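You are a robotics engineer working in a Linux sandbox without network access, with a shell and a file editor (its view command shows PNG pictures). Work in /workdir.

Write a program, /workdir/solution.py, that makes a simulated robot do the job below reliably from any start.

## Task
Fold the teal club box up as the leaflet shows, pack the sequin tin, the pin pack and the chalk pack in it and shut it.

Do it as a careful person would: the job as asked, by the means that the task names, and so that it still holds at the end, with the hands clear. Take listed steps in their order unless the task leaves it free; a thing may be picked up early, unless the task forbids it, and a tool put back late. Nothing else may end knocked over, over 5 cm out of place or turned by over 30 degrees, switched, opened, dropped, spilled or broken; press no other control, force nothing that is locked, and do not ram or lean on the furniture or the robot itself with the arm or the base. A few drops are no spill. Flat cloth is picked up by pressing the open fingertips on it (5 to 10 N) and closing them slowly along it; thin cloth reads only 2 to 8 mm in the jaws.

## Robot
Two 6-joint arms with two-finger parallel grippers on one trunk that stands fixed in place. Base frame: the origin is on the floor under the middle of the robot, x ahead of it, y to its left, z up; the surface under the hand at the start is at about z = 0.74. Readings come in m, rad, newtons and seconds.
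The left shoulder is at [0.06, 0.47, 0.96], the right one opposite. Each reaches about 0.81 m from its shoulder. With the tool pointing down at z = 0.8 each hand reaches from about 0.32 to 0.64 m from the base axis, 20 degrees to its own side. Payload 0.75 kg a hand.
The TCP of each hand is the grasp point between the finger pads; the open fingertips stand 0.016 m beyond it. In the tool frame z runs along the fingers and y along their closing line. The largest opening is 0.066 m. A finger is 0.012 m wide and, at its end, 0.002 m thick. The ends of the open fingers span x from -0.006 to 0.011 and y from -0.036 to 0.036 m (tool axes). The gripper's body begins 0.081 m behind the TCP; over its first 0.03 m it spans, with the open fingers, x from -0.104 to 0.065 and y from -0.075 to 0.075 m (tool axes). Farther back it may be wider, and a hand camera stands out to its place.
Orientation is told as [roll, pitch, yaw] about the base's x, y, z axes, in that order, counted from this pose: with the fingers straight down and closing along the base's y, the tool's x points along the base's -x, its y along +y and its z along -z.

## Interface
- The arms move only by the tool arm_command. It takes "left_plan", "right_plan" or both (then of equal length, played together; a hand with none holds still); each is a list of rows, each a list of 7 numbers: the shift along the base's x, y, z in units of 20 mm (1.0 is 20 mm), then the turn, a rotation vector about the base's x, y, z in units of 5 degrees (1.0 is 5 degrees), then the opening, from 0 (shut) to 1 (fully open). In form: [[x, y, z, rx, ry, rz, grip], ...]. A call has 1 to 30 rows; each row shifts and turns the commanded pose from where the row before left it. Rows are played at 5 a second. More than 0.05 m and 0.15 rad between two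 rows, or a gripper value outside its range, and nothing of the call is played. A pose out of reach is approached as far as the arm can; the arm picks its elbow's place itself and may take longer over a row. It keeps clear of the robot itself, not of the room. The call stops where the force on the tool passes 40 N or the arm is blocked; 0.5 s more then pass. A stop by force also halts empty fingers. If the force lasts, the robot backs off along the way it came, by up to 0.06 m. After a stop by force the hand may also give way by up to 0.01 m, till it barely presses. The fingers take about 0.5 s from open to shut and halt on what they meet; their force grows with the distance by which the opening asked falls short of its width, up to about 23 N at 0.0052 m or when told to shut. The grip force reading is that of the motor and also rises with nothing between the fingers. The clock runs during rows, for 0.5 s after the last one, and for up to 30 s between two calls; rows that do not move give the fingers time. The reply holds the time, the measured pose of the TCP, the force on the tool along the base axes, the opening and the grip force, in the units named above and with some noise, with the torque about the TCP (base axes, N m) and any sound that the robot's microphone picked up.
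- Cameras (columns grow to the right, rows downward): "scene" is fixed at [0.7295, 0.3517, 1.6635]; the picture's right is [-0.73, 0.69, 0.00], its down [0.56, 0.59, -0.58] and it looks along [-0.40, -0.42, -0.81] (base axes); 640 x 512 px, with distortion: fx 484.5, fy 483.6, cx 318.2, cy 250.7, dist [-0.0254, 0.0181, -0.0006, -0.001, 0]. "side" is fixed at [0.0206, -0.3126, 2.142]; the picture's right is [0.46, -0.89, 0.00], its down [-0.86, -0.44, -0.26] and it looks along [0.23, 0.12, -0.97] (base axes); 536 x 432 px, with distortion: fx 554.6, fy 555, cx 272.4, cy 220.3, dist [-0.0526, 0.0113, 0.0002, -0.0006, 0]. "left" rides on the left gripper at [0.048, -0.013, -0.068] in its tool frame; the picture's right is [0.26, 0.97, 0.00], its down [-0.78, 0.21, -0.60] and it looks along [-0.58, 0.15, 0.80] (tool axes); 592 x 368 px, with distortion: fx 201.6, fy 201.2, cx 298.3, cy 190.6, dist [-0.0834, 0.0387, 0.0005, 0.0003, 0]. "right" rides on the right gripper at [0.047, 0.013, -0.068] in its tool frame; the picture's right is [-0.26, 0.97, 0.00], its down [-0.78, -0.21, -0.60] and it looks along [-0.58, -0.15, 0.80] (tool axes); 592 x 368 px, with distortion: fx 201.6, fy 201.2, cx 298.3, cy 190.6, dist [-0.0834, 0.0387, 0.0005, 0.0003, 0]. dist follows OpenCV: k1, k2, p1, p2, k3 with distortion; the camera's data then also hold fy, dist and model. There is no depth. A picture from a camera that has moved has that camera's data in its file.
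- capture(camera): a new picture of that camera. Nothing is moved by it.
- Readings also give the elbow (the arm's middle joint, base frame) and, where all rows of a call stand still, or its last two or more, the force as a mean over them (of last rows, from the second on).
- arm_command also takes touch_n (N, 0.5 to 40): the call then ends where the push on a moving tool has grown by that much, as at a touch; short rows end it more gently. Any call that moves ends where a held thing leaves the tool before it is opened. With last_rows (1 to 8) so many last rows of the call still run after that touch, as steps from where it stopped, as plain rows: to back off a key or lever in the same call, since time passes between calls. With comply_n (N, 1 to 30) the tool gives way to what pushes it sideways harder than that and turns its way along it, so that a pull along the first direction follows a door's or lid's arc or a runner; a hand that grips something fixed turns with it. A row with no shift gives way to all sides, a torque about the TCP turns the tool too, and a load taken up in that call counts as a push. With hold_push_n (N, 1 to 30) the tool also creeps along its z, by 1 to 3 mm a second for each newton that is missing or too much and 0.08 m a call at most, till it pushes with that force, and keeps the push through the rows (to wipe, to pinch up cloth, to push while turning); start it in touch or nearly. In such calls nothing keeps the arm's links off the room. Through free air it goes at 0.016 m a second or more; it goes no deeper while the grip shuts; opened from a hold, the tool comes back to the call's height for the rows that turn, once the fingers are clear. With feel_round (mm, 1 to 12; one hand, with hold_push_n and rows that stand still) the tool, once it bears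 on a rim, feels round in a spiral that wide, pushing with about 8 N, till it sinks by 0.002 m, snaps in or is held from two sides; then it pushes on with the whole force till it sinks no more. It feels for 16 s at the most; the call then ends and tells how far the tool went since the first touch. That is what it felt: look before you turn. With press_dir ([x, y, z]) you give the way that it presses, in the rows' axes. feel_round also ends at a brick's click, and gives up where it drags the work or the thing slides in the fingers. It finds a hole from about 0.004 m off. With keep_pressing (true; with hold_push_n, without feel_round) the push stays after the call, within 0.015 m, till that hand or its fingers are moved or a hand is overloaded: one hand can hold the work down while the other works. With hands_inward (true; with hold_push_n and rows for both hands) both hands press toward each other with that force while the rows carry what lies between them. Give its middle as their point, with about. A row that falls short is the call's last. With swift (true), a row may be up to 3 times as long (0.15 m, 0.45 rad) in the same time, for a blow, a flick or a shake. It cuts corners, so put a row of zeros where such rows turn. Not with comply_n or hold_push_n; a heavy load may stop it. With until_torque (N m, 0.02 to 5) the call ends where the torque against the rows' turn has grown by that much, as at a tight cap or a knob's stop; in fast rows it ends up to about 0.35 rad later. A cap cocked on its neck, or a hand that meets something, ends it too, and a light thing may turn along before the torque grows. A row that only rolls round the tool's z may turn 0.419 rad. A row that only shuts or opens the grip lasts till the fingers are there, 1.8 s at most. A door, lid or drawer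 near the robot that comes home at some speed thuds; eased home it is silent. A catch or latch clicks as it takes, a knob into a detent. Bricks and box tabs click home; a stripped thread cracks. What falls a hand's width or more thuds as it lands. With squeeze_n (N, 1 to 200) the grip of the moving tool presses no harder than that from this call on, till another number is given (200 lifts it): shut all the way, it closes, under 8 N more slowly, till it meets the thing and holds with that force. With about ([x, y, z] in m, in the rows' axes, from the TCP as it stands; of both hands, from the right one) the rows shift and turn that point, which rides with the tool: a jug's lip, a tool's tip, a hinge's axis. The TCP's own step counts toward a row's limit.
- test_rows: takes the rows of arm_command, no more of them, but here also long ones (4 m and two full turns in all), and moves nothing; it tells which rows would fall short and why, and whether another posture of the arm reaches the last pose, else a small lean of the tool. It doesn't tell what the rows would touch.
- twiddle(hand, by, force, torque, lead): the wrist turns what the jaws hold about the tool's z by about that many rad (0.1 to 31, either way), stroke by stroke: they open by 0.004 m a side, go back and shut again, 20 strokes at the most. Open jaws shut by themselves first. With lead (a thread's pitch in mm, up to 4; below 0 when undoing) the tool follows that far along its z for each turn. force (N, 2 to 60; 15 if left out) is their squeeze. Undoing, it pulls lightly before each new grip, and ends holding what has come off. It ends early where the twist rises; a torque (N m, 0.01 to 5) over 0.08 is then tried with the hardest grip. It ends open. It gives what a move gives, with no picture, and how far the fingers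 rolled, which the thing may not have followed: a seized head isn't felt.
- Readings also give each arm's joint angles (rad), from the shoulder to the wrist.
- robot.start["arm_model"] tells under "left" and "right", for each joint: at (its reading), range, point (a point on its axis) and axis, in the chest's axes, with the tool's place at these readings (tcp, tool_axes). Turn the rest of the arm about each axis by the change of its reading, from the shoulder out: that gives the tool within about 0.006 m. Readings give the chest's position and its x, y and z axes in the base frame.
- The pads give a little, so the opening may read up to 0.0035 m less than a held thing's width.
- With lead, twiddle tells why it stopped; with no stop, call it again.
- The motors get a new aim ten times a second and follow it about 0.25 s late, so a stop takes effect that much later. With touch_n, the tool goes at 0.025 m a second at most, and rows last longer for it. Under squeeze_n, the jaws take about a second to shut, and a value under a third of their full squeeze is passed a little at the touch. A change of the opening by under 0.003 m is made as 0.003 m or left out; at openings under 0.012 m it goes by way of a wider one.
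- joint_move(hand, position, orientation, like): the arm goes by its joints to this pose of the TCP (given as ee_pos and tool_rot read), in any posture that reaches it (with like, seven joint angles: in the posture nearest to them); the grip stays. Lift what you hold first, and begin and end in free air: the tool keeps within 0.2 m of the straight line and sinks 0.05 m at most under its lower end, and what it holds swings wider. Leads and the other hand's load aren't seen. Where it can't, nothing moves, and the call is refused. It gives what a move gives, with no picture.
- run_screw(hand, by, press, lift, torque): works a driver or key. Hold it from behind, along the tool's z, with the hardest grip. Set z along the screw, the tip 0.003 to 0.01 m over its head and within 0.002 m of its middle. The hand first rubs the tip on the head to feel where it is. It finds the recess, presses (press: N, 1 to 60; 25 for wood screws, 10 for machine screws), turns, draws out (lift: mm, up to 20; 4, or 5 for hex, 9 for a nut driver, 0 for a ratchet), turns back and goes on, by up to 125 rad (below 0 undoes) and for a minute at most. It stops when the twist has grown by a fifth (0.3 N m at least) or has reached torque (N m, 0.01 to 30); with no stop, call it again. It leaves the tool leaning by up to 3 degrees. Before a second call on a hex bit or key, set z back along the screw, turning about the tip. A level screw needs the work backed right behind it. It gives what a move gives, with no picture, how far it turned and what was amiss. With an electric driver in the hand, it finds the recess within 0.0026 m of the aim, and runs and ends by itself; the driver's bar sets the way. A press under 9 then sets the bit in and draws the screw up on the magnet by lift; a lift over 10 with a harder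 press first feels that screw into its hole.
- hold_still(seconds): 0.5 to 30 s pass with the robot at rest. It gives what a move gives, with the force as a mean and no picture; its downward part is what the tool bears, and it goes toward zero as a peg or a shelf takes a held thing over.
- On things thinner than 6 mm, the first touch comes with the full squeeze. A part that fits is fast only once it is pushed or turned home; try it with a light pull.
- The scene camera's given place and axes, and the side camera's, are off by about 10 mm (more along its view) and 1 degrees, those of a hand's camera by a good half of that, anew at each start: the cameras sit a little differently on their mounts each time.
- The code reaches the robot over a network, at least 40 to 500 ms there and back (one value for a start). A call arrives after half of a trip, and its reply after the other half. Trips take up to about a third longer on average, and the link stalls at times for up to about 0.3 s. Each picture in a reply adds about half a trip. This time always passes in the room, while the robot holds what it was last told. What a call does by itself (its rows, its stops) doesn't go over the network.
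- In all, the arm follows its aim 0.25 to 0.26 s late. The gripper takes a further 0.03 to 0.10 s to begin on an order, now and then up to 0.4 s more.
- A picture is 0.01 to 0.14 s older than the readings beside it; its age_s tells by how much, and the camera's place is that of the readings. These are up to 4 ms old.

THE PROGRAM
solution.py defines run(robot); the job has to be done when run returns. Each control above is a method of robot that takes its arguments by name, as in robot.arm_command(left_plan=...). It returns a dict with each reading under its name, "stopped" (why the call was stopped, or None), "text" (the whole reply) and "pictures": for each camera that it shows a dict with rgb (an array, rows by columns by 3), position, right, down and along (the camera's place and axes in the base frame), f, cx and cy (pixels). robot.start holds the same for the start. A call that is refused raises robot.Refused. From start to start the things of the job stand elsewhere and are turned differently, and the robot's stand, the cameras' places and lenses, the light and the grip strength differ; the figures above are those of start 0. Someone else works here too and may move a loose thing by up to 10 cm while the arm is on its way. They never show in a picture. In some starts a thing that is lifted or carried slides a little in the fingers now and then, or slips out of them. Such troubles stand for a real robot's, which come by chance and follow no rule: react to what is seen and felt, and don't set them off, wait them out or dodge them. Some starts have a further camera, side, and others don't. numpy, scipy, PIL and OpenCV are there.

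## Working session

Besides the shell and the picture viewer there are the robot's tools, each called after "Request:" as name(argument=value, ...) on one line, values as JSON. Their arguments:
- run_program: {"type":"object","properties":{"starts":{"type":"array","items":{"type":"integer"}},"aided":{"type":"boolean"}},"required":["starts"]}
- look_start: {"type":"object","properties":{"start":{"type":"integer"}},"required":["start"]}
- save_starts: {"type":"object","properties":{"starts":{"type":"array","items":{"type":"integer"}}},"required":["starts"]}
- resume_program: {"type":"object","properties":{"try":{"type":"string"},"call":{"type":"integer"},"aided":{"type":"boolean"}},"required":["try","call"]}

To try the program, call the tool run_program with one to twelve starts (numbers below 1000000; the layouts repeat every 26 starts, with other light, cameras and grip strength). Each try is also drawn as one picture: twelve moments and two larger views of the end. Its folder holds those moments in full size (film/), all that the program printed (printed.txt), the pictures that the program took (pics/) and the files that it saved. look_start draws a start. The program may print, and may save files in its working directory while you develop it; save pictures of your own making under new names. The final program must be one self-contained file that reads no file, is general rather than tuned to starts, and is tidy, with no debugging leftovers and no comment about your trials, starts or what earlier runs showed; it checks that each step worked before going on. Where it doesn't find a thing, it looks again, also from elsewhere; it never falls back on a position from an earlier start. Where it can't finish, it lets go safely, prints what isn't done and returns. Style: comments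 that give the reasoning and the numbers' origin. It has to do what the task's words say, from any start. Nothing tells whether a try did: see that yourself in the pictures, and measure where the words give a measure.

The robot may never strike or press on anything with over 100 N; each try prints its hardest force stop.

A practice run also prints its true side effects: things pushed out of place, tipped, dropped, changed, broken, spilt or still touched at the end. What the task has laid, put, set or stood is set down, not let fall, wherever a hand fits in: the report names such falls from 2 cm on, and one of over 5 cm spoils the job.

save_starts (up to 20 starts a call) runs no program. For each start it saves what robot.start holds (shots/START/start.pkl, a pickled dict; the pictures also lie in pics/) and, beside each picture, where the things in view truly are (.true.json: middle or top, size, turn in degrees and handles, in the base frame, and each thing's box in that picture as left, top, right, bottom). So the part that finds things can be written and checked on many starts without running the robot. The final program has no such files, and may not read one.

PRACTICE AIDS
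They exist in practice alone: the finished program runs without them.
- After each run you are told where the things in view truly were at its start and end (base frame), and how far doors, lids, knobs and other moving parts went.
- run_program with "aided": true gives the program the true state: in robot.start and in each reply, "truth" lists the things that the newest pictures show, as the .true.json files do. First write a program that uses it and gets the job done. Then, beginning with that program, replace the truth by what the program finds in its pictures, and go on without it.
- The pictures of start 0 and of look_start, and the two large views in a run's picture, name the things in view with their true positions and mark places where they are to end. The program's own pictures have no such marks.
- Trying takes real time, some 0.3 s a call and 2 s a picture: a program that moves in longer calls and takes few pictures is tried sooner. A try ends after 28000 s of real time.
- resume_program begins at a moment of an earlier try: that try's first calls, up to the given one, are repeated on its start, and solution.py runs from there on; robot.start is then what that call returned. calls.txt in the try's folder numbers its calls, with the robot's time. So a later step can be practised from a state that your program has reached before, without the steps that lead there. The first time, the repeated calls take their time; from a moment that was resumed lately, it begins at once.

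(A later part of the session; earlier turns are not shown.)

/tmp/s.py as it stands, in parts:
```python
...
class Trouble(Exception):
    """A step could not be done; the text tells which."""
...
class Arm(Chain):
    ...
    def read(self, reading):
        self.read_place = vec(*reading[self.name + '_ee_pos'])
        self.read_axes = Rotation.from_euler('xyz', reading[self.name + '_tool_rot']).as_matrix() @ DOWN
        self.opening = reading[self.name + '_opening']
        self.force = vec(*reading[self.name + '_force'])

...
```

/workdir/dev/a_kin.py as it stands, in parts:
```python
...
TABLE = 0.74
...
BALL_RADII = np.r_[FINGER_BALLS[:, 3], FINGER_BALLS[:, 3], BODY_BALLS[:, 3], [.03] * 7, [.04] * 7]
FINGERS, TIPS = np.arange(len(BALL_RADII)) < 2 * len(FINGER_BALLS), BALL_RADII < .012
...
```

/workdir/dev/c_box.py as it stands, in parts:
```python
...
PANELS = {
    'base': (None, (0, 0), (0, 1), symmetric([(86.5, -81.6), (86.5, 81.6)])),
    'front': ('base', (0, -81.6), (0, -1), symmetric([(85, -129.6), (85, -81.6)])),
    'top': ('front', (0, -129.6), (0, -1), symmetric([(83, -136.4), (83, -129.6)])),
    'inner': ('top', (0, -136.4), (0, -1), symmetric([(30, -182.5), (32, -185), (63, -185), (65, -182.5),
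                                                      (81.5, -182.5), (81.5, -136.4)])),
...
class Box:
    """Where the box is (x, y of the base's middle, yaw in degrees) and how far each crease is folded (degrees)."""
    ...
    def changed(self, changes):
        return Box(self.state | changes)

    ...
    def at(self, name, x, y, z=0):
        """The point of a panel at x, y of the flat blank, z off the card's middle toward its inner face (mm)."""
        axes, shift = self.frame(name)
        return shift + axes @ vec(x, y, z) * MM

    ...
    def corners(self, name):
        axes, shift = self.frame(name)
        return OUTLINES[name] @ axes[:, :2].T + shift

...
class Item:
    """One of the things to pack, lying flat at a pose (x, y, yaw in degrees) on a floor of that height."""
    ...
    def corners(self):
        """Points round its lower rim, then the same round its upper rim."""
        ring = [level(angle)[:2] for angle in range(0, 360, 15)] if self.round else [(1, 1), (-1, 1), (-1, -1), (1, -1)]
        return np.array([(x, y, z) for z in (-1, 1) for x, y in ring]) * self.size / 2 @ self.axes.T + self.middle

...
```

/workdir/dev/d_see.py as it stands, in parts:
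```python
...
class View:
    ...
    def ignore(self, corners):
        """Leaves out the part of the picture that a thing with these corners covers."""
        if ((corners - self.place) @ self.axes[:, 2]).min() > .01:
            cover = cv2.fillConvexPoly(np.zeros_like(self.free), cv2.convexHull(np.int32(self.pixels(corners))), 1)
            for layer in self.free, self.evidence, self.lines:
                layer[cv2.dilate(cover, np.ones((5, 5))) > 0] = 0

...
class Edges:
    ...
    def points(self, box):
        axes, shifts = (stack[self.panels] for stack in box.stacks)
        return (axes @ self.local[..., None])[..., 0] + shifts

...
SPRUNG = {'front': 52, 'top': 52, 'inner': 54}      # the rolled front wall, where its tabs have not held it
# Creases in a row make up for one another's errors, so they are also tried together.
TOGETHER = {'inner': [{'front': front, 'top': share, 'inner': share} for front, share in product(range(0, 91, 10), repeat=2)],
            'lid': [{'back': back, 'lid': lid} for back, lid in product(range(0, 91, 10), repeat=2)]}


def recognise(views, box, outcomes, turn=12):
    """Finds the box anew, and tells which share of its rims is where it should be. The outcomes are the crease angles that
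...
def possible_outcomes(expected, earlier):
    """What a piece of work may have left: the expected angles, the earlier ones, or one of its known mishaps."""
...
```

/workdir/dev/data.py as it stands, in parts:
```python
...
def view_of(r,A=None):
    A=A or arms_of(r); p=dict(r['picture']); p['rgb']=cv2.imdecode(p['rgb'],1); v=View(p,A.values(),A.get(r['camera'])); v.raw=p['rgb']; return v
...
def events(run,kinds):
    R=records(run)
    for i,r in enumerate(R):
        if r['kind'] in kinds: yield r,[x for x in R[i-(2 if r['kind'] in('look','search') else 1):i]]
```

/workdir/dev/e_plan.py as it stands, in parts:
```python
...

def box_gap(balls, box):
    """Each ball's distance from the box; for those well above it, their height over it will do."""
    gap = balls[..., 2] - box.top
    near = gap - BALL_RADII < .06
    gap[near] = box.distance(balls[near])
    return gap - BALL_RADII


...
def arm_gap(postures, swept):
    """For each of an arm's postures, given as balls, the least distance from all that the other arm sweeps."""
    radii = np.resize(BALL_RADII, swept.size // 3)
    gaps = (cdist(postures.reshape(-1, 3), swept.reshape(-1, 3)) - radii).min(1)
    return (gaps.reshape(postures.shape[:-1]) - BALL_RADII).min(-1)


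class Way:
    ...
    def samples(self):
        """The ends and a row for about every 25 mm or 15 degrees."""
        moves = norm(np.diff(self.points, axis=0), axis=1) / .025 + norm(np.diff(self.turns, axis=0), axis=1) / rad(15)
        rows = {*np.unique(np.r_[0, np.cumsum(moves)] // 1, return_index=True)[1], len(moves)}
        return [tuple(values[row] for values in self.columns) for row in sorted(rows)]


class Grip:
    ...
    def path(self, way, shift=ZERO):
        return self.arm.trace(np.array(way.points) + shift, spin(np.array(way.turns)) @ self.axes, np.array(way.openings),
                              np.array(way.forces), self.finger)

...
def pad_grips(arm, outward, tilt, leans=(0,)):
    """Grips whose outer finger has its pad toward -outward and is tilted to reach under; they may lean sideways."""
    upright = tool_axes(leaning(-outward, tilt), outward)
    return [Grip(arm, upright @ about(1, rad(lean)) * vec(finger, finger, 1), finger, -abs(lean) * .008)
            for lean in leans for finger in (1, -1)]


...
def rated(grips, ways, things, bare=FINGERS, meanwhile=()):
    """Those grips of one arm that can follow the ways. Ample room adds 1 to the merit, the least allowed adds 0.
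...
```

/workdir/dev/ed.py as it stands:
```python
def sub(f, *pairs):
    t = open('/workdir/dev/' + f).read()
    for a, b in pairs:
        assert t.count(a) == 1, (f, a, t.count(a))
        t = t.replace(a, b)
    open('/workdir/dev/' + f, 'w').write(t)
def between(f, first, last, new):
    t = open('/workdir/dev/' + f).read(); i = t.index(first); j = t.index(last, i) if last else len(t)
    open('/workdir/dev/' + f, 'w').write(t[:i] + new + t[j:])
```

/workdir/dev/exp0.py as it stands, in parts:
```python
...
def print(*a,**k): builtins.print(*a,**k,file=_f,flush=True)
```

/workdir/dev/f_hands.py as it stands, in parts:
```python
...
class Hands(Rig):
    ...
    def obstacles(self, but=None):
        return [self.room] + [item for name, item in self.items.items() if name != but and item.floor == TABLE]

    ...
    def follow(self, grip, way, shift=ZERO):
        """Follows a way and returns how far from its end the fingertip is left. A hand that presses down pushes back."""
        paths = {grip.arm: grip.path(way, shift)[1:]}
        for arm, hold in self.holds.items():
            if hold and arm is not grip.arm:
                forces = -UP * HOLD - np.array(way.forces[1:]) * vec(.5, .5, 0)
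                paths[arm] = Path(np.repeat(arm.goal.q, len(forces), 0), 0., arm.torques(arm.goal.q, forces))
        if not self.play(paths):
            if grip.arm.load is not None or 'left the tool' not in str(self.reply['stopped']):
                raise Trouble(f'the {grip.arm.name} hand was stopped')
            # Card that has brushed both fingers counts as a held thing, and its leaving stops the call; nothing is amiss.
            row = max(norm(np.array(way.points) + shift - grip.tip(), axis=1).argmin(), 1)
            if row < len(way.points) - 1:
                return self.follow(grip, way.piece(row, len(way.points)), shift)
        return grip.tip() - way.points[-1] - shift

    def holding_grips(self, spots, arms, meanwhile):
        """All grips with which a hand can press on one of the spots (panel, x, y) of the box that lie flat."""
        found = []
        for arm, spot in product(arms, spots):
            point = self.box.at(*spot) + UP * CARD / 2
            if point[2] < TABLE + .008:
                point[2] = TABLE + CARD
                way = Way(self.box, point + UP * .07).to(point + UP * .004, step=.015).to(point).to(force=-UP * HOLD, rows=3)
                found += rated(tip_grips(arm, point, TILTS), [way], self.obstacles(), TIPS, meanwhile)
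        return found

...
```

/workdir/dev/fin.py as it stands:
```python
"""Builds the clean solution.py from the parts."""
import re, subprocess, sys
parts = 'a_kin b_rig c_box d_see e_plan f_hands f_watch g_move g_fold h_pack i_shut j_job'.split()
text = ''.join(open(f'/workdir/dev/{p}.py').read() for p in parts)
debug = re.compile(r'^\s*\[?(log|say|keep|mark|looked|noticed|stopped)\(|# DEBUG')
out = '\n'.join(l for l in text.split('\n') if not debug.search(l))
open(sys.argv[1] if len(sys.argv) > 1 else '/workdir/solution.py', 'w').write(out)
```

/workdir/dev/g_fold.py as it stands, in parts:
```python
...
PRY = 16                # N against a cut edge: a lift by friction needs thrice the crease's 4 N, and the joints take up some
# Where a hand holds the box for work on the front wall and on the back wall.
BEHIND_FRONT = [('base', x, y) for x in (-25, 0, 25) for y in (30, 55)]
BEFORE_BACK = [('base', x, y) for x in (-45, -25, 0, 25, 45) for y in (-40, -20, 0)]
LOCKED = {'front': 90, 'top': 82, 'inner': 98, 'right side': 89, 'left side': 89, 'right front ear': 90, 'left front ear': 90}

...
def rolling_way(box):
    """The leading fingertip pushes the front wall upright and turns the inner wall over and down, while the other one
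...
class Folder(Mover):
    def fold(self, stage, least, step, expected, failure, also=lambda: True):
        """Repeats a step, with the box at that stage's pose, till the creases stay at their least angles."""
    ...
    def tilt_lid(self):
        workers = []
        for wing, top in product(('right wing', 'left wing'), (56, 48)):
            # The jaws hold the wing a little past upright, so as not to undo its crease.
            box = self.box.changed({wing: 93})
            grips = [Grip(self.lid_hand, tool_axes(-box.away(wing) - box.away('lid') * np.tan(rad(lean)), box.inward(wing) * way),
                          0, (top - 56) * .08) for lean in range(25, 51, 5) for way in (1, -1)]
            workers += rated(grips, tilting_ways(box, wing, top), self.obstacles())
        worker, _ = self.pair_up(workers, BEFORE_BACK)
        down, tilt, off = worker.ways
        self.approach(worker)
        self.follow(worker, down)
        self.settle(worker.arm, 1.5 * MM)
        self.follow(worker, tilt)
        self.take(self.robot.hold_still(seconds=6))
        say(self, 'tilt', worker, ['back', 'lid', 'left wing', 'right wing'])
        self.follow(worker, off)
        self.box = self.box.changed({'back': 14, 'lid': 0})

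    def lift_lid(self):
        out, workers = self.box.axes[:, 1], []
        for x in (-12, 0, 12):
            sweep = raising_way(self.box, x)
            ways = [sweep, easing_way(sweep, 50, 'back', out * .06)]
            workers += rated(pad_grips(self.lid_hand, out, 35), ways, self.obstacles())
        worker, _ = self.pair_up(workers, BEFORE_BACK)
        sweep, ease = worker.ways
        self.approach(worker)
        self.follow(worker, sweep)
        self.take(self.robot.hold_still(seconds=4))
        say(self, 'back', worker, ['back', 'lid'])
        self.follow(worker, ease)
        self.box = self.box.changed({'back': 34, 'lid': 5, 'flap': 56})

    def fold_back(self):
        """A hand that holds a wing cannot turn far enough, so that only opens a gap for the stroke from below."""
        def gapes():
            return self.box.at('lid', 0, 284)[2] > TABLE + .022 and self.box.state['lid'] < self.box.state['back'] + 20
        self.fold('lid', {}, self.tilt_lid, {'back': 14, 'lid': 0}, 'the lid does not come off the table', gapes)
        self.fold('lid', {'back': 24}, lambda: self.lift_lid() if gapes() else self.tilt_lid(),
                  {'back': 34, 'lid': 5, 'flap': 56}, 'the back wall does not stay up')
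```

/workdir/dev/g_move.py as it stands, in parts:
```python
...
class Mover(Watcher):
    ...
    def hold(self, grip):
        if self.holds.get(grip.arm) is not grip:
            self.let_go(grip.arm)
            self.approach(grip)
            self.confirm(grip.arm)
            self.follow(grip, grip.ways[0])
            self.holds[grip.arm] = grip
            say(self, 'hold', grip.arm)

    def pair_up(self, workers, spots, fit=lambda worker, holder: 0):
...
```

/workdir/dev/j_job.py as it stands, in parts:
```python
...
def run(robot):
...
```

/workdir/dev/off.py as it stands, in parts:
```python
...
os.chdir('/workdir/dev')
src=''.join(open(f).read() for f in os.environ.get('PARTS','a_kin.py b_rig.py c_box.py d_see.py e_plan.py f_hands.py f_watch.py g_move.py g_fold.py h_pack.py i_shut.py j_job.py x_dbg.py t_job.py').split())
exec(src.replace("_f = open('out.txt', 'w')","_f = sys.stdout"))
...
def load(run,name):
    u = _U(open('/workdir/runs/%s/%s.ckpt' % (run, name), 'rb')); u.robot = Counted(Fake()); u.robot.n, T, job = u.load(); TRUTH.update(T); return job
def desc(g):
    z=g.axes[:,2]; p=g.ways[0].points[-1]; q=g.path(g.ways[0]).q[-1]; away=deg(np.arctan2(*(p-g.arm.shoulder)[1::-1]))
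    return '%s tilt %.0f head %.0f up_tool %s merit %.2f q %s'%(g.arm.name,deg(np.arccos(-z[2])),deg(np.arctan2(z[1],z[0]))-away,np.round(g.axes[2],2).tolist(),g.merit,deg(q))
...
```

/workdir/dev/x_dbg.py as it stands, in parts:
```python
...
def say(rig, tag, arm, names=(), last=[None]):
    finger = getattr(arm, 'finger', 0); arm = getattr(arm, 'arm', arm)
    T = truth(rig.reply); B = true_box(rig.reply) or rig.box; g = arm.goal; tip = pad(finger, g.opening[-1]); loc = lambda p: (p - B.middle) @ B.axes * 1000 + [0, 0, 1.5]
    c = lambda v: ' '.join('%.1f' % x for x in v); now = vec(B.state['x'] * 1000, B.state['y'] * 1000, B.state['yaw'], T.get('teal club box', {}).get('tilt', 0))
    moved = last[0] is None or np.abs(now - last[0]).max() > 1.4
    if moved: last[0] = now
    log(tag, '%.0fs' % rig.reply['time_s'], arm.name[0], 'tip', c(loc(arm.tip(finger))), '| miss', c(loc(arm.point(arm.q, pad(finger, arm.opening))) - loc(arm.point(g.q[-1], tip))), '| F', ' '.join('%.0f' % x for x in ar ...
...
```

```bash
cd /workdir/dev; python3 - <<'E'
exec(open('ed.py').read())
sub('d_see.py',("""# Creases in a row make up for one another's errors, so they are also tried together.
TOGETHER = {'inner': [{'front': front, 'top': share, 'inner': share} for front, share in product(range(0, 91, 10), repeat=2)],
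            'lid': [{'back': back, 'lid': lid} for back, lid in product(range(0, 91, 10), repeat=2)]}
""","""# Creases in a row make up for one another's errors, so they are also tried together. The back wall is creased before
# the lid is, so it is the one that stands further up.
TOGETHER = {'inner': [{'front': front, 'top': share, 'inner': share} for front, share in product(range(0, 91, 10), repeat=2)],
            'lid': [{'back': back, 'lid': lid} for back in range(0, 91, 6) for lid in range(0, back + 1, 10)]}
"""))
between('g_fold.py',"    def fold_back(self):",None,'''    def fold_back(self):
        """A hand that holds a wing cannot turn far enough, so that only opens a gap for the stroke from below. Each is
        judged by the height of the lid's far end, which should come to rest at about 60 mm and then at 100 mm."""
        def above(height):
            return lambda: self.box.at('lid', 0, 284)[2] > TABLE + height
        self.fold('lid', {}, self.tilt_lid, TILTED, 'the lid does not come off the table', above(.022))
        self.fold('lid', {}, self.lift_lid, RAISED, 'the back wall does not stay up', above(.088))
''')
sub('g_fold.py',("self.box = self.box.changed({'back': 14, 'lid': 0})","self.box = self.box.changed(TILTED)"),
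 ("self.box = self.box.changed({'back': 34, 'lid': 5, 'flap': 56})","self.box = self.box.changed(RAISED)"),
 ("LOCKED = {","# The angles at which the creases come to rest after each piece of work.\nTILTED, RAISED = {'back': 18, 'lid': 0}, {'back': 29, 'lid': 4, 'flap': 55}\nLOCKED = {"))
sub('f_hands.py',("""        found = []
        for arm, spot in product(arms, spots):
""","""        found, things = [], self.obstacles() + [StandingPanels(self.box)]
        for arm, spot in product(arms, spots):
"""),("[way], self.obstacles(), TIPS, meanwhile)","[way], things, TIPS, meanwhile)"),
("raise Trouble(f'the {grip.arm.name} hand was stopped')","raise Trouble('a hand was stopped at its work')"))
sub('e_plan.py',("def box_gap(balls, box):",'''class StandingPanels:
    """Those panels of the box that stick up, as a thing that even the fingertips have to keep clear of."""

    def __init__(self, box):
        self.box, self.names = box, [name for name in PANELS if box.corners(name)[:, 2].max() > TABLE + .02]

    def distance(self, points):
        return np.minimum(self.box.distance(points, self.names), np.ones(points.shape[:-1]))


def box_gap(balls, box):'''))
sub('g_move.py',("""            self.follow(grip, grip.ways[0])
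            self.holds[grip.arm] = grip
            say(self, 'hold', grip.arm)
""","""            miss = self.follow(grip, grip.ways[0])
            say(self, 'hold', grip.arm)
            if miss[2] > .009:
                raise Trouble('the holding fingertip has not got down onto the card')
            self.holds[grip.arm] = grip
"""))
E
cat ../runs/083*/out.txt ../runs/078*/out.txt | grep "^hold" | awk '{print $11}' | sort -n | awk '{a[NR]=$1} END{print NR, a[1],a[int(NR*.5)],a[int(NR*.95)]; for(i=NR-9;i<=NR;i++) printf "%s ", a[i]; print ""}'
cat > reg2.py <<'E'
exec(open('/workdir/dev/data.py').read())
import glob,multiprocessing as mp
cv2.setNumThreads(1)
def log(*a,**k): pass
def one(run):
    out=[]; prev=None; on=False; n=0
    for r,vs in events(run,['look']):
        earlier,prev=prev,Box(r['found'])
        e=dict(r['expected']); before=dict(r['before'])
        if e.get('back')==14:
            n+=1
            if n>1: continue
            e=TILTED; before|=e
        elif e.get('back')==34: e=RAISED; before|=e
        elif 'back' not in e: continue
        V=[view_of(x) for x in vs]
        for v in V:
            for k,(p,f) in vs[-1]['items'].items(): v.ignore(Item(k,p,f).corners())
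        B,s=recognise(V,Box(before),possible_outcomes(e,earlier))
        out.append('%.0f/%.0f %.0f/%.0f h%.0f q%.0f'%(B.state['back'],r['true']['back'],B.state['lid'],r['true']['lid'],(B.at('lid',0,284)[2]-TABLE)*1e3,s*100))
    return run[-4:]+': '+' | '.join(out)
if __name__=='__main__':
    with mp.Pool(2) as p: print('\n'.join(p.map(one,[os.path.basename(d) for d in sorted(glob.glob('/workdir/runs/%s*'%sys.argv[1]))],1)))
E
time python3 reg2.py 083
```

```text
410 -9.4 -0.0 2.1
2.8 2.9 2.9 2.9 2.9 3.1 3.1 3.1 3.2 3.2 
1041: 19/19 0/-1 h67 q91 | 32/28 0/3 h110 q88 | 92/90 65/67 h109 q89 | 89/88 96/95 h37 q96 | 87/88 95/95 h42 q87
1043: 17/17 0/-1 h60 q87 | 27/28 5/3 h105 q89 | 93/90 64/67 h110 q88 | 89/88 96/95 h37 q95 | 87/88 96/95 h42 q89
1044: 18/19 0/-1 h66 q81 | 24/28 11/4 h109 q90 | 93/90 62/65 h115 q91 | 89/88 91/95 h48 q99 | 89/88 93/95 h44 q99
1046: 19/19 0/-1 h67 q86 | 30/28 0/4 h104 q89 | 93/91 64/67 h109 q91 | 88/88 96/95 h39 q86 | 87/88 96/95 h43 q85
1052: 15/19 6/-1 h69 q80 | 30/30 5/4 h113 q91 | 93/90 63/66 h113 q90 | 87/88 94/95 h47 q90 | 87/88 94/95 h47 q90
1053: 17/18 0/-1 h59 q92
1054: 18/20 0/-1 h63 q78 | 25/29 11/4 h111 q86 | 92/90 64/66 h112 q92 | 88/88 93/95 h47 q93 | 90/88 92/95 h46 q88
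1055: 17/18 0/-1 h60 q80
1056: 20/19 0/-1 h70 q92 | 28/28 7/4 h113 q87 | 91/90 67/68 h109 q86 | 86/88 96/95 h43 q90 | 88/88 93/95 h47 q86
1057: 18/18 0/-1 h64 q90 | 29/30 6/4 h113 q92 | 93/90 63/66 h112 q91 | 89/88 91/95 h50 q88 | 88/88 93/95 h46 q90
1058: 17/18 0/-1 h62 q84
1059: 19/19 0/-1 h67 q86 | 26/28 9/4 h113 q88 | 38/33 0/6 h125 q90 | 92/91 64/66 h112 q91 | 85/88 95/95 h51 q91 | 89/88 91/95 h49 q89
real	1m15.478s
user	2m15.264s
sys	0m0.758s
```

```bash
cd /workdir/dev; cat ../runs/083*/out.txt ../runs/078*/out.txt | grep "^hold" | awk '{print $12}' | sort -n | awk '{a[NR]=$1} END{print NR, a[1],a[int(NR*.5)],a[int(NR*.95)]; for(i=NR-14;i<=NR;i++) printf "%s ", a[i]; print ""}'; (python3 dry.py 13 > /tmp/d13.txt 2>&1 & python3 dry.py 4 > /tmp/d4.txt 2>&1; wait); grep "^pair\|TROUBLE\|Error\|===" /tmp/d13.txt | cut -c1-60 | paste - <(grep "^pair\|TROUBLE\|Error\|===" /tmp/d4.txt | cut -c1-60) <(grep "^pair\|===" ../runs/083_start1052/out.txt | tail -n +2| cut -c1-50)
```

```text
410 -4.1 -0.5 1.4
1.6 1.7 1.8 1.9 2.2 2.5 3.0 3.0 3.0 3.4 14.2 14.8 15.3 16.7 17.0 
=== cleared cpu 0.88 rows 191	=== cleared cpu 0.9 rows 209	=== mark cleared call 90 226s
pair 4 1042 0.42 right 0.72 0.8 18.4	pair 4 1042 0.42 left 0.72 0.8 18.4	pair 4 988 0.38 right 0.67 0.8 18.4
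pair 16 1498 -0.2 left 1.0 0.54 15.69	pair 16 1498 -0.2 right 1.0 0.54 15.69	pair 14 1478 -0.22 left 1.0 0.56 14.97
=== sides cpu 5.95 rows 768	=== sides cpu 5.98 rows 850	=== mark sides call 154 445s
pair 6 1178 1.54 left 0.66 1.0 42.39	pair 6 1178 1.54 right 0.66 1.0 40.99	pair 6 1182 1.54 left 0.66 1.0 42.5
pair 9 1502 1.48 left 0.74 0.9 40.89	pair 9 1502 1.48 right 0.74 0.9 40.76	pair 6 1201 1.53 left 0.65 1.0 40.5
pair 12 472 1.62 right 1.0 0.83 46.95	pair 11 472 1.62 left 1.0 0.83 47.34	pair 9 1445 1.48 left 0.74 0.9 40.63
pair 10 452 1.39 right 0.68 0.81 48.42	pair 10 452 1.39 left 0.68 0.81 48.42	pair 12 467 1.65 right 1.0 0.86 47.19
=== ears cpu 9.07 rows 1525	=== ears cpu 9.11 rows 1656	pair 10 441 1.17 right 0.62 1.0 53.43
pair 2 340 1.28 right 1.0 0.28 52.69	pair 2 340 1.28 left 1.0 0.28 54.12	pair 11 447 1.49 right 0.9 0.64 42.79
pair 23 1095 1.78 right 0.92 0.86 41.1	pair 75 1095 1.79 right 0.84 1.0 39.08	=== mark ears call 269 845s
pair 75 1095 1.79 left 0.84 1.0 39.08	pair 23 1095 1.78 left 0.92 0.86 41.1	pair 2 356 1.11 right 1.0 0.11 52.2
pair 2 283 1.17 right 1.0 0.17 51.28	pair 2 283 1.17 left 1.0 0.17 51.36	pair 23 1119 1.91 right 0.91 1.0 46.87
=== front cpu 12.0 rows 2261	=== front cpu 12.11 rows 2416	pair 73 1119 1.76 left 0.84 1.0 38.46
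pair 10 1242 0.48 left 1.0 -0.01 35.89	pair 10 1242 0.48 right 1.0 -0.01 35.89	pair 2 315 1.03 right 1.0 0.03 51.31
pair 5 1030 0.41 left 0.78 0.8 17.87	pair 5 1030 0.41 right 0.78 0.8 17.87	=== mark front call 331 1051s
pair 10 2033 -1.09 left 0.81 0.29 13.09	pair 10 2033 -1.09 right 0.81 0.29 13.09	pair 10 1231 0.44 left 1.0 -0.06 35.91
=== wings cpu 20.32 rows 3039	=== wings cpu 20.84 rows 3185	pair 5 1012 0.41 left 0.78 0.8 17.9
pair 9 889 1.89 left 0.89 1.0 60.92	pair 9 889 1.89 right 0.89 1.0 66.39	pair 10 2014 -1.04 left 0.82 0.31 13.13
pair 3 201 1.58 left 0.97 0.61 47.98	pair 3 201 1.58 right 0.97 0.61 47.98	=== mark wings call 402 1278s
=== back cpu 22.68 rows 3337	=== back cpu 23.13 rows 3482	pair 10 864 1.89 left 0.89 1.0 60.98
=== packed cpu 23.66 rows 4055	=== packed cpu 24.16 rows 4192	pair 3 198 1.63 left 1.0 0.63 47.96
pair 3 8 1.32 left 0.32 1.0 122.87	pair 4 8 1.79 right 0.79 1.0 124.49	=== mark back call 434 1386s
=== shut cpu 24.02 rows 4456	=== shut cpu 24.44 rows 4549	=== mark packed call 532 1600s
		pair 4 8 1.31 left 0.31 1.0 122.87
```

```bash
cd /workdir/dev; cat > o_hold.py <<'E'
exec(open('/workdir/dev/data.py').read())
for run,c in ('083_start1053',326),('083_start1057',332),('083_start1052',None),('083_start1044',None):
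    job=load(run,'ears'); L=[(r,vs) for r,vs in events(run,['look'])]
    r=[r for r,vs in L if vs[-1]['n']==c][0] if c else [r for r,vs in L if 'left side' in r['expected'] and r['expected']['left side']==87][0]
    job.box=box=Box(r['found']); ways=[rolling_way(box)]
    W=rated(pad_grips(job.front_hand,box.axes[:,1],0),ways,job.obstacles())
    meanwhile=[b for way in ways for b,*_ in way.samples()]
    H=job.holding_grips(BEHIND_FRONT,{job.lid_hand},meanwhile[::2])
    H=[h for h in H if arm_gap(h.swept[-2:],W[0].swept).min()>.03]
    print(run,{k:round(box.state[k]) for k in PANELS if 'back ear' in k})
    for h in sorted(H,key=lambda h:-h.merit)[:5]:
        print('  ',np.round((h.ways[0].points[-1]-box.middle)@box.axes*1e3),desc(h)[:70],'gap %.0f'%(arm_gap(h.swept[-2:],W[0].swept).min()*1e3),'stand %.1f'%((StandingPanels(box).distance(h.swept)-BALL_RADII).min()*1e3))
E
python3 o_hold.py
```

```text
083_start1053 {'right back ear': 98, 'left back ear': 92}
   [-0. 55.  2.] left tilt 40 head -25 up_tool [0.0, -0.64, -0.77] merit 0.03 q [46.6 4 gap 51 stand 4.0
   [25. 55.  2.] left tilt 40 head -25 up_tool [0.45, 0.45, -0.77] merit 0.02 q [ 45.2  gap 60 stand 2.2
   [-25.  55.   2.] left tilt 40 head -75 up_tool [0.64, 0.0, -0.77] merit -0.02 q [41.9 6 gap 48 stand -13.9
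   [-0. 55.  2.] left tilt 40 head -50 up_tool [0.0, -0.64, -0.77] merit -0.03 q [41.9  gap 49 stand 5.4
   [-0. 55.  2.] left tilt 40 head -50 up_tool [0.45, 0.45, -0.77] merit -0.05 q [ 42.  gap 63 stand 3.8
083_start1057 {'right back ear': 97, 'left back ear': 90}
   [25. 55.  2.] left tilt 40 head -25 up_tool [0.45, 0.45, -0.77] merit 0.04 q [ 45.3  gap 60 stand 2.4
   [ 0. 55.  2.] left tilt 40 head -25 up_tool [0.0, -0.64, -0.77] merit 0.02 q [46.7 4 gap 51 stand 1.9
   [ 0. 55.  2.] left tilt 40 head -50 up_tool [0.0, -0.64, -0.77] merit -0.02 q [42.   gap 49 stand 5.5
   [ 0. 55.  2.] left tilt 40 head -50 up_tool [-0.64, 0.0, -0.77] merit -0.05 q [ 42.3 gap 35 stand 5.0
   [-25.  55.   2.] left tilt 40 head -75 up_tool [0.64, 0.0, -0.77] merit -0.05 q [42.  5 gap 47 stand -14.5
083_start1052 {'right back ear': 93, 'left back ear': 89}
   [-0. 55.  2.] left tilt 40 head -25 up_tool [0.0, -0.64, -0.77] merit 0.03 q [46.7 4 gap 51 stand 1.7
   [-25.  55.   2.] left tilt 28 head -75 up_tool [0.47, 0.0, -0.88] merit -0.02 q [45.9 5 gap 34 stand -13.2
   [-25.  55.   2.] left tilt 28 head -75 up_tool [-0.0, 0.47, -0.88] merit -0.04 q [ 46.1 gap 37 stand -16.9
   [-0. 55.  2.] left tilt 40 head -25 up_tool [-0.64, -0.0, -0.77] merit -0.06 q [ 47. gap 37 stand 1.7
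   [-0. 55.  2.] left tilt 28 head -25 up_tool [-0.33, -0.33, -0.88] merit -0.07 q [49. gap 43 stand -0.2
083_start1044 {'right back ear': 91, 'left back ear': 87}
   [ 0. 55.  2.] right tilt 40 head 25 up_tool [-0.0, 0.64, -0.77] merit 0.03 q [47.1 4 gap 51 stand 3.6
   [25. 55.  2.] right tilt 28 head 75 up_tool [0.47, 0.0, -0.88] merit -0.03 q [46.2 5 gap 31 stand -9.7
   [ 0. 55.  2.] right tilt 40 head 25 up_tool [-0.64, 0.0, -0.77] merit -0.06 q [ 47.5 gap 38 stand 3.7
   [ 0. 55.  2.] right tilt 40 head 50 up_tool [-0.0, 0.64, -0.77] merit -0.07 q [42.4  gap 50 stand 4.5
   [ 0. 55.  2.] right tilt 28 head 25 up_tool [-0.33, 0.33, -0.88] merit -0.08 q [49.5 gap 39 stand 0.9
```

```bash
cd /workdir/dev; python3 - <<'E'
exec(open('ed.py').read())
sub('g_fold.py',("""# Where a hand holds the box for work on the front wall and on the back wall.
BEHIND_FRONT = [('base', x, y) for x in (-25, 0, 25) for y in (30, 55)]
""","""# Where a hand holds the box for work on the front wall and on the back wall. Far back on the base, a leaning finger
# only gets down in the gap between the two back ears.
BEHIND_FRONT = [('base', x, 30) for x in (-25, 0, 25)] + [('base', 0, 55)]
"""))
E
python3 o_hold.py | cut -c1-110; cat h_pack.py; python3 fin.py; python3 lint.py ../solution.py
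```

```text
083_start1053 {'right back ear': 98, 'left back ear': 92}
   [-0. 55.  2.] left tilt 40 head -25 up_tool [0.0, -0.64, -0.77] merit 0.03 q [46.6 4 gap 51 stand 4.0
   [-0. 55.  2.] left tilt 40 head -50 up_tool [0.0, -0.64, -0.77] merit -0.03 q [41.9  gap 49 stand 5.4
   [-0. 55.  2.] left tilt 40 head -50 up_tool [0.45, 0.45, -0.77] merit -0.05 q [ 42.  gap 63 stand 3.8
   [-0. 55.  2.] left tilt 40 head -50 up_tool [-0.64, -0.0, -0.77] merit -0.05 q [ 42. gap 35 stand 5.1
   [-0. 55.  2.] left tilt 40 head -50 up_tool [0.64, 0.0, -0.77] merit -0.06 q [41.9 5 gap 52 stand 4.7
083_start1057 {'right back ear': 97, 'left back ear': 90}
   [ 0. 55.  2.] left tilt 40 head -25 up_tool [0.0, -0.64, -0.77] merit 0.02 q [46.7 4 gap 51 stand 1.9
   [ 0. 55.  2.] left tilt 40 head -50 up_tool [0.0, -0.64, -0.77] merit -0.02 q [42.   gap 49 stand 5.5
   [ 0. 55.  2.] left tilt 40 head -50 up_tool [-0.64, 0.0, -0.77] merit -0.05 q [ 42.3 gap 35 stand 5.0
   [ 0. 55.  2.] left tilt 40 head -50 up_tool [0.45, 0.45, -0.77] merit -0.06 q [ 42.1 gap 62 stand 3.2
   [ 0. 55.  2.] left tilt 40 head -50 up_tool [0.64, 0.0, -0.77] merit -0.07 q [41.9 5 gap 52 stand 4.6
083_start1052 {'right back ear': 93, 'left back ear': 89}
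   [-0. 55.  2.] left tilt 40 head -25 up_tool [0.0, -0.64, -0.77] merit 0.03 q [46.7 4 gap 51 stand 1.7
   [-0. 55.  2.] left tilt 40 head -25 up_tool [-0.64, -0.0, -0.77] merit -0.06 q [ 47. gap 37 stand 1.7
   [-0. 55.  2.] left tilt 28 head -25 up_tool [-0.33, -0.33, -0.88] merit -0.07 q [49. gap 43 stand -0.2
   [-0. 55.  2.] left tilt 40 head -50 up_tool [0.0, -0.64, -0.77] merit -0.08 q [ 42.  gap 49 stand 4.5
   [-0. 55.  2.] left tilt 40 head -25 up_tool [0.64, 0.0, -0.77] merit -0.11 q [46.8 4 gap 53 stand 3.2
083_start1044 {'right back ear': 91, 'left back ear': 87}
   [ 0. 55.  2.] right tilt 40 head 25 up_tool [-0.0, 0.64, -0.77] merit 0.03 q [47.1 4 gap 51 stand 3.6
   [ 0. 55.  2.] right tilt 40 head 25 up_tool [-0.64, 0.0, -0.77] merit -0.06 q [ 47.5 gap 38 stand 3.7
   [ 0. 55.  2.] right tilt 40 head 50 up_tool [-0.0, 0.64, -0.77] merit -0.07 q [42.4  gap 50 stand 4.5
   [ 0. 55.  2.] right tilt 28 head 25 up_tool [-0.33, 0.33, -0.88] merit -0.08 q [49.5 gap 39 stand 0.9
   [ 0. 55.  2.] right tilt 28 head 50 up_tool [-0.33, -0.33, -0.88] merit -0.09 q [  4 gap 41 stand 2.3


# ---------------------------------------------------------------- packing

SQUEEZE = 9     # N; light cartons are spoilt by a hard grip
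# Where the things go in the box (mm), long sides along x. This leaves room for the fingers, the wings and the flap.
PLACES = {'sequin tin': (-38, 22), 'pin pack': (33, 26), 'chalk pack': (0, -28)}


class Packer(Folder):

    def item_grips(self, arm, item, lean, yaws, opening):
        """Grips across an item's width, leaning along its length, with the fingertips 5 mm over its floor."""
        foot = vec(*item.pose[:2], item.floor + .005)
        way = Way(self.box, foot + UP * .08, opening).to(foot + UP * .02).to(foot, step=.005)
        grips = [Grip(arm, tool_axes(leaning(level(yaw), lean), level(yaw + 90)), 0, -abs(lean) * .012) for yaw in yaws]
        return rated(grips, [way], self.obstacles(item.name))

    def carrying_grips(self, item, goals):
        """The best grips, if any, to take an item and to set it down, and at which of the goals. The lean is the same in both."""
        choices, width = [], item.size[1]
        self.room.free_spots.append(item.pose[:2])
        yaws = item.pose[2] + np.arange(0, 360, 20 if item.round and item.floor == TABLE else 180)
        for arm, lean in product(self.arms.values(), range(-40, 41, 10)):
            picks = (item.floor == TABLE and self.item_grips(arm, item, lean, yaws, FULL_OPENING)
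                     or self.item_grips(arm, item, lean, yaws, width + .01))
            for goal in goals if picks else ():
                places = self.item_grips(arm, goal, lean, goal.pose[2] + vec(0, 180), width + .008)
                choices += [(pick, place, goal) for pick, place in product(picks, places)]
        return max(choices, key=lambda choice: choice[0].merit + choice[1].merit, default=None)

    def carry(self, name, goals):
        """Takes an item to one of the goals. It is looked at once more from just above, as it may have been moved."""
        self.let_go()
        for _ in range(6):
            item = self.search(name)
            choice = self.carrying_grips(item, goals)
            if not choice:
                raise Trouble(f'no hand can take the {name} to its place')
            pick, place, goal = choice
            arm, width = pick.arm, item.size[1]
            self.approach(pick)
            self.settle(arm)
            del self.items[name]
            self.notice([self.view(arm.name)])
            if name in self.items and item.offset(self.items[name]) < .003:
                break
        else:
            raise Trouble(f'the {name} is not where it was seen')
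        if self.follow(pick, pick.ways[0])[2] > .005:
            raise Trouble(f'the fingers do not get round the {name}')
        self.jaws(arm, 0, squeeze_n=SQUEEZE)
        self.jaws(arm, 0)
        say(self, 'grip %s %.1f %.1f' % (name, arm.opening * 1e3, self.reply[arm.name + '_finger_force']), pick)
        del self.items[name]
        if abs(arm.opening - width) > .006:
            raise Trouble(f'the {name} is not gripped across its width')
        here, axes = arm.pose(arm.q)
        arm.load = (item.corners() - here) @ axes
        try:
            self.follow(pick, Way(self.box, pick.ways[0].points[-1], width).by(UP * .02, step=.005).by(UP * .06))
            self.view(arm.name)  # DEBUG
            self.set_down(place, goal)
        except Trouble:
            if arm.load is not None and arm.opening > width - .008:
                self.set_down(pick, item, True)
            raise

    def set_down(self, grip, goal, anyhow=False):
        arm, width, (top, *_, foot) = grip.arm, goal.size[1], grip.ways[0].points
        if norm(arm.tip() - top) > .02:
            if anyhow:
                self.go(arm, arm.postures(vec(*arm.tip()[:2], max(arm.tip()[2], top[2])), arm.pose(arm.q)[1], 0), width)
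            if arm_gap(self.other(arm).balls(self.other(arm).q, FULL_OPENING), grip.swept) < .05:
                self.park(self.other(arm))
            self.go(arm, arm.postures(top, grip.axes, 0), width)
        self.settle(arm)
        if arm.opening < width - .008:
            raise Trouble(f'the {goal.name} slipped out of the fingers')
        if goal.floor > TABLE and not anyhow:
            self.confirm(arm)
        down = Way(self.box, top, width).to(foot + UP * .02).to(foot, step=.004).to(force=-UP * 3, rows=2).to(rows=2)
        miss = self.follow(grip, down)
        say(self, 'down', grip)
        if miss[2] > .009 and not anyhow:
            raise Trouble(f'the {goal.name} does not reach the floor')
        arm.load = None
        self.jaws(arm, width + .008)
        self.follow(grip, Way(self.box, grip.tip(), width + .008).to(foot + UP * .025, step=.006).to(top))
        self.jaws(arm, FULL_OPENING, squeeze_n=ANY_SQUEEZE)
        self.notice([self.view(arm.name)])

    def set_aside(self, name, wanted, boxes):
        """Puts an item on bare table near the wanted place and clear of the boxes."""
        item, others = self.search(name), self.obstacles(name)
        spots = np.array(list(product(steps(.36, .58, .01), steps(-.62, .62, .01), [TABLE])))
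        gaps = [box.distance(spots) - .07 for box in boxes] + [other.distance(spots) - .065 for other in others]
        spots = spots[(np.min(gaps, axis=0) > 0) & self.bare(spots, item)]
        if not len(spots):
            raise Trouble(f'there is no room for the {name}')
        spots = spots[np.argsort(norm(spots - wanted, axis=1))[:21:10]]
        self.carry(name, [Item(name, (*spot[:2], yaw)) for spot in spots for yaw in (0, 30, -30)])

    def clear_table(self):
        """Finds the items and takes them out of the way of the flat blank and of the hands that work round it."""
        for name in SIZES:
            self.search(name)
        poses = [self.stage_pose(stage) for stage in ('sides', 'front', 'lid')]
        boxes = [self.box.changed(dict(zip(POSE, pose))) for pose in poses[:2]] + self.underway(poses[0])[::2]
        for name in SIZES:
            def clear():
                corners = self.search(name).corners()
                return min(box.distance(corners).min() - (.028 if box in boxes[:2] else .014) for box in boxes) > 0
            self.until(clear, lambda: self.set_aside(name, self.items[name].middle, boxes), {}, f'the {name} is in the way')

    def place_of(self, name):
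        x, y = PLACES[name]
        return Item(name, (*self.box.at('base', x if self.lid_left else -x, y)[:2], self.box.pose[2]), TABLE + CARD)

    def packed(self, name, leeway):
        """Whether an item lies in the box, that near to its place and with room round it for the wings and the flap."""
        item = self.search(name)
        x, y, _ = ((item.corners() - self.box.middle) @ self.box.axes).T / MM
        return (np.abs(x).max() < 77 and -65 < y.min() and y.max() < 76 and item.floor > TABLE
                and item.offset(self.place_of(name)) < leeway)

    def make_handy(self, item):
        """Takes an item to a spot from which a hand can carry it into the box. If someone has put it where the fingers
        can't get at it, then its neighbour is taken away first, or else the box is moved off for the while."""
        box, side = self.box, np.sign(item.pose[1] - self.box.pose[1])
        handy = vec(.42, .36 * side, TABLE)
        if item.floor == TABLE and not self.carrying_grips(item, [item]):
            neighbours = [other for other in self.obstacles(item.name)[1:] if other.distance(item.corners()).min() < .03
                          and self.carrying_grips(other, [other])]
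            if neighbours:
                self.set_aside(neighbours[0].name, handy, [box])
            else:
                self.bring(box.pose - vec(0, .13 * side, 0))
        self.set_aside(item.name, handy, [box, self.box])
        self.bring(box.pose, 2)

    def pack(self, name, leeway):
        def step():
            self.bring(self.stage_pose('shut'), 1 if self.setbacks else 2)
            if not self.carrying_grips(self.search(name), [self.place_of(name)]):
                self.make_handy(self.items[name])
            self.carry(name, [self.place_of(name)])
        self.until(lambda: self.packed(name, leeway), step, {}, f'the {name} is not in the box', 5)
unused run 2234
```

```bash
cd /workdir/dev; cp ../solution.py old/final_084.py; grep -n "log(\|say(\|DEBUG\|mark(" ../solution.py | head
```

```text
(no output)
```

Request:
run_program(starts=[1060,1061,1062,1063,1064,1065,1066,1067,1068,1069,1070,1071], aided=false)

```text
start 1060: the program ran to its end; ended at 1634 s after 607 calls; force stops 0; side effects: none; picture: runs/084_start1060/film.png
truly, at the start (base frame, m): teal club box middle [0.484, -0.12, 0.741], turned 14.0 degrees; sequin tin middle [0.405, -0.396, 0.75], turned 79.0 degrees; teal club box inside top [0.483, -0.118, 0.743], turned 14.0 degrees; pin pack middle [0.462, -0.481, 0.75], turned -162.0 degrees; chalk pack middle [0.511, 0.246, 0.749], turned -18.0 degrees; teal club box left front ear middle [0.403, -0.251, 0.741], turned to -0.0 degrees (shut 90.0, open 0.0); teal club box inner wall middle [0.523, -0.275, 0.741], turned to 0.0 degrees (shut 90.0, open 0.0); teal club box wall top middle [0.517, -0.249, 0.741], turned to -0.0 degrees (shut 90.0, open 0.0); teal club box front wall middle [0.51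, -0.222, 0.741], turned to -0.0 degrees (shut 90.0, open 0.0); teal club box left lid wing middle [0.335, 0.058, 0.741], turned to 0.0 degrees (shut 90.0, open 0.0); teal club box left back ear middle [0.351, -0.045, 0.741], turned to 0.0 degrees (shut 90.0, open 0.0); teal club box left side middle [0.377, -0.147, 0.741], turned to 0.0 degrees (shut 90.0, open 0.0); teal club box right front ear middle [0.617, -0.197, 0.741], turned to -0.0 degrees (shut 90.0, open 0.0); teal club box lid middle [0.433, 0.08, 0.741], turned to 0.0 degrees (shut 90.0, open 0.0); teal club box back wall middle [0.458, -0.017, 0.741], turned to -0.0 degrees (shut 90.0, open 0.0); teal club box lid flap middle [0.409, 0.173, 0.741], turned to 0.0 degrees (shut 90.0, open 0.0)
truly, at the end (base frame, m): teal club box middle [0.399, -0.003, 0.741], turned 3.0 degrees; sequin tin middle [0.362, 0.018, 0.753], turned -178.0 degrees; teal club box inside top [0.399, -0.001, 0.743], turned 3.0 degrees; chalk pack middle [0.405, -0.031, 0.752], turned 3.0 degrees; white lead middle [0.43, 0.503, 0.743]; white plug middle [0.409, 0.599, 0.746], turned 0.0 degrees; white plug middle [0.451, 0.599, 0.746], turned 0.0 degrees; teal club box wall top middle [0.402, -0.081, 0.79], turned to 80.6 degrees (shut 90.0, open 0.0); teal club box left front ear middle [0.345, -0.084, 0.766], turned to 89.6 degrees (shut 90.0, open 0.0); teal club box front wall middle [0.403, -0.084, 0.766], turned to 89.5 degrees (shut 90.0, open 0.0); teal club box inner wall middle [0.402, -0.077, 0.767], turned to 98.4 degrees (shut 90.0, open 0.0); teal club box back wall middle [0.395, 0.08, 0.766], turned to 87.5 degrees (shut 90.0, open 0.0); teal club box left back ear middle [0.336, 0.073, 0.765], turned to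 89.4 degrees (shut 90.0, open 0.0); teal club box lid flap middle [0.402, -0.073, 0.763], turned to 84.8 degrees (shut 90.0, open 0.0); teal club box right front ear middle [0.46, -0.078, 0.766], turned to 89.6 degrees (shut 90.0, open 0.0); teal club box right back ear middle [0.455, 0.079, 0.766], turned to 89.4 degrees (shut 90.0, open 0.0)
truly, parts that move: teal club box left front ear turns from 90 (shut) to 0 (open) degrees: -0 at the start, -40 to 147.6 on the way, 89.6 at the end; teal club box inner wall turns from 90 (shut) to 0 (open) degrees: 0 at the start, -0.1 to 109.4 on the way, 98.4 at the end; teal club box wall top turns from 90 (shut) to 0 (open) degrees: -0 at the start, -0 to 97.6 on the way, 80.6 at the end; teal club box front wall turns from 90 (shut) to 0 (open) degrees: -0 at the start, -0 to 95.4 on the way, 89.5 at the end; teal club box left lid wing turns from 90 (shut) to 0 (open) degrees: 0 at the start, 0 to 160.5 on the way, 92.6 at the end; teal club box left back ear turns from 90 (shut) to 0 (open) degrees: 0 at the start, -40 to 156.9 on the way, 89.4 at the end; teal club box left side turns from 90 (shut) to 0 (open) degrees: 0 at the start, 0 to 149.5 on the way, 90 at the end; teal club box right front ear turns from 90 (shut) to 0 (open) degrees: -0 at the start, -32.6 to 143.7 on the way, 89.6 at the end
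Looking again, since the fingertip slipped over the edge.
Looking again, since the fingertip slipped over the edge.
The box is folded, packed and shut.

start 1061: the program ran to its end; ended at 1654 s after 639 calls; force stops 0; side effects: none; picture: runs/084_start1061/film.png
truly, at the start (base frame, m): teal club box middle [0.516, -0.18, 0.741], turned 12.0 degrees; sequin tin middle [0.595, -0.446, 0.75], turned -40.0 degrees; teal club box inside top [0.516, -0.178, 0.743], turned 12.0 degrees; pin pack middle [0.384, -0.461, 0.75], turned 176.0 degrees; chalk pack middle [0.522, 0.271, 0.749], turned -13.0 degrees; teal club box left lid wing middle [0.375, 0.004, 0.741], turned to 0.0 degrees (shut 90.0, open 0.0); teal club box left back ear middle [0.386, -0.1, 0.741], turned to 0.0 degrees (shut 90.0, open 0.0); teal club box lid middle [0.474, 0.022, 0.741], turned to 0.0 degrees (shut 90.0, open 0.0); teal club box left front ear middle [0.43, -0.308, 0.741], turned to -0.0 degrees (shut 90.0, open 0.0); teal club box lid flap middle [0.454, 0.116, 0.741], turned to 0.0 degrees (shut 90.0, open 0.0); teal club box back wall middle [0.494, -0.076, 0.741], turned to -0.0 degrees (shut 90.0, open 0.0); teal club box left side middle [0.408, -0.203, 0.741], turned to 0.0 degrees (shut 90.0, open 0.0); teal club box front wall middle [0.538, -0.283, 0.741], turned to -0.0 degrees (shut 90.0, open 0.0); teal club box wall top middle [0.544, -0.31, 0.741], turned to -0.0 degrees (shut 90.0, open 0.0); teal club box inner wall middle [0.549, -0.337, 0.741], turned to 0.0 degrees (shut 90.0, open 0.0); teal club box right lid wing middle [0.571, 0.046, 0.741], turned to 0.0 degrees (shut 90.0, open 0.0)
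truly, at the end (base frame, m): teal club box middle [0.408, -0.007, 0.741], turned 4.0 degrees; sequin tin middle [0.375, 0.011, 0.753], turned 5.0 degrees; teal club box inside top [0.408, -0.006, 0.743], turned 4.0 degrees; chalk pack middle [0.411, -0.039, 0.752], turned 4.0 degrees; white lead middle [0.48, 0.503, 0.743]; white plug middle [0.459, 0.599, 0.746], turned 0.0 degrees; white plug middle [0.501, 0.599, 0.746], turned 0.0 degrees; teal club box left front ear middle [0.357, -0.09, 0.766], turned to 89.6 degrees (shut 90.0, open 0.0); teal club box wall top middle [0.414, -0.086, 0.79], turned to 80.4 degrees (shut 90.0, open 0.0); teal club box front wall middle [0.414, -0.089, 0.766], turned to 89.5 degrees (shut 90.0, open 0.0); teal club box back wall middle [0.402, 0.075, 0.766], turned to 87.5 degrees (shut 90.0, open 0.0); teal club box left back ear middle [0.343, 0.067, 0.765], turned to 89.4 degrees (shut 90.0, open 0.0); teal club box inner wall middle [0.414, -0.082, 0.767], turned to 98.6 degrees (shut 90.0, open 0.0); teal club box lid flap middle [0.413, -0.077, 0.763], turned to 84.8 degrees (shut 90.0, open 0.0); teal club box right back ear middle [0.462, 0.076, 0.766], turned to 89.4 degrees (shut 90.0, open 0.0); teal club box right front ear middle [0.471, -0.081, 0.766], turned to 89.6 degrees (shut 90.0, open 0.0)
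truly, parts that move: teal club box left lid wing turns from 90 (shut) to 0 (open) degrees: 0 at the start, -1.3 to 156.7 on the way, 90.7 at the end; teal club box left back ear turns from 90 (shut) to 0 (open) degrees: 0 at the start, -37.8 to 156.1 on the way, 89.4 at the end; teal club box lid turns from 90 (shut) to 0 (open) degrees: 0 at the start, -1 to 94.9 on the way, 94.9 at the end; teal club box left front ear turns from 90 (shut) to 0 (open) degrees: -0 at the start, -37.9 to 149.1 on the way, 89.6 at the end; teal club box lid flap turns from 90 (shut) to 0 (open) degrees: 0 at the start, 0 to 115.6 on the way, 84.8 at the end; teal club box back wall turns from 90 (shut) to 0 (open) degrees: -0 at the start, -0.9 to 90.5 on the way, 87.5 at the end; teal club box left side turns from 90 (shut) to 0 (open) degrees: 0 at the start, 0 to 148.9 on the way, 90 at the end; teal club box front wall turns from 90 (shut) to 0 (open) degrees: -0 at the start, -0 to 96.5 on the way, 89.5 at the end
Looking again, since the fingertip slipped over the edge.
Looking again, since the fingertip slipped over the edge.
Looking again, since a hand was stopped at its work.
The box is folded, packed and shut.

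start 1062: the program ran to its end; ended at 1729 s after 676 calls; force stops 0; side effects: none; picture: runs/084_start1062/film.png
truly, at the start (base frame, m): teal club box middle [0.42, -0.209, 0.741], turned -10.0 degrees; sequin tin middle [0.451, -0.476, 0.75], turned -163.0 degrees; teal club box inside top [0.42, -0.208, 0.743], turned -10.0 degrees; pin pack middle [0.538, -0.426, 0.75], turned 174.0 degrees; chalk pack middle [0.355, 0.224, 0.749], turned 108.0 degrees; teal club box left back ear middle [0.329, -0.087, 0.741], turned to 0.0 degrees (shut 90.0, open 0.0); teal club box left lid wing middle [0.356, 0.014, 0.741], turned to 0.0 degrees (shut 90.0, open 0.0); teal club box left side middle [0.311, -0.191, 0.741], turned to 0.0 degrees (shut 90.0, open 0.0); teal club box back wall middle [0.438, -0.105, 0.741], turned to -0.0 degrees (shut 90.0, open 0.0); teal club box lid middle [0.455, -0.006, 0.741], turned to 0.0 degrees (shut 90.0, open 0.0); teal club box lid flap middle [0.471, 0.089, 0.741], turned to 0.0 degrees (shut 90.0, open 0.0); teal club box inner wall middle [0.393, -0.367, 0.741], turned to 0.0 degrees (shut 90.0, open 0.0); teal club box left front ear middle [0.293, -0.297, 0.741], turned to -0.0 degrees (shut 90.0, open 0.0); teal club box right lid wing middle [0.554, -0.02, 0.741], turned to 0.0 degrees (shut 90.0, open 0.0); teal club box wall top middle [0.398, -0.341, 0.741], turned to -0.0 degrees (shut 90.0, open 0.0); teal club box right back ear middle [0.547, -0.124, 0.741], turned to 0.0 degrees (shut 90.0, open 0.0)
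truly, at the end (base frame, m): teal club box middle [0.407, 0.004, 0.741], turned 5.0 degrees; sequin tin middle [0.365, 0.024, 0.753], turned 4.0 degrees; teal club box inside top [0.406, 0.006, 0.743], turned 5.0 degrees; pin pack middle [0.437, 0.03, 0.753], turned -176.0 degrees; chalk pack middle [0.408, -0.022, 0.752], turned 5.0 degrees; white lead middle [0.43, 0.453, 0.743]; white plug middle [0.409, 0.549, 0.746], turned 0.0 degrees; white plug middle [0.451, 0.549, 0.746], turned 0.0 degrees; teal club box wall top middle [0.413, -0.074, 0.79], turned to 80.6 degrees (shut 90.0, open 0.0); teal club box left front ear middle [0.356, -0.079, 0.766], turned to 89.6 degrees (shut 90.0, open 0.0); teal club box front wall middle [0.413, -0.078, 0.766], turned to 89.5 degrees (shut 90.0, open 0.0); teal club box back wall middle [0.4, 0.086, 0.766], turned to 87.7 degrees (shut 90.0, open 0.0); teal club box left back ear middle [0.341, 0.077, 0.765], turned to 89.5 degrees (shut 90.0, open 0.0); teal club box inner wall middle [0.413, -0.071, 0.767], turned to 98.5 degrees (shut 90.0, open 0.0); teal club box lid flap middle [0.412, -0.066, 0.763], turned to 85.0 degrees (shut 90.0, open 0.0); teal club box right back ear middle [0.46, 0.087, 0.766], turned to 89.7 degrees (shut 90.0, open 0.0)
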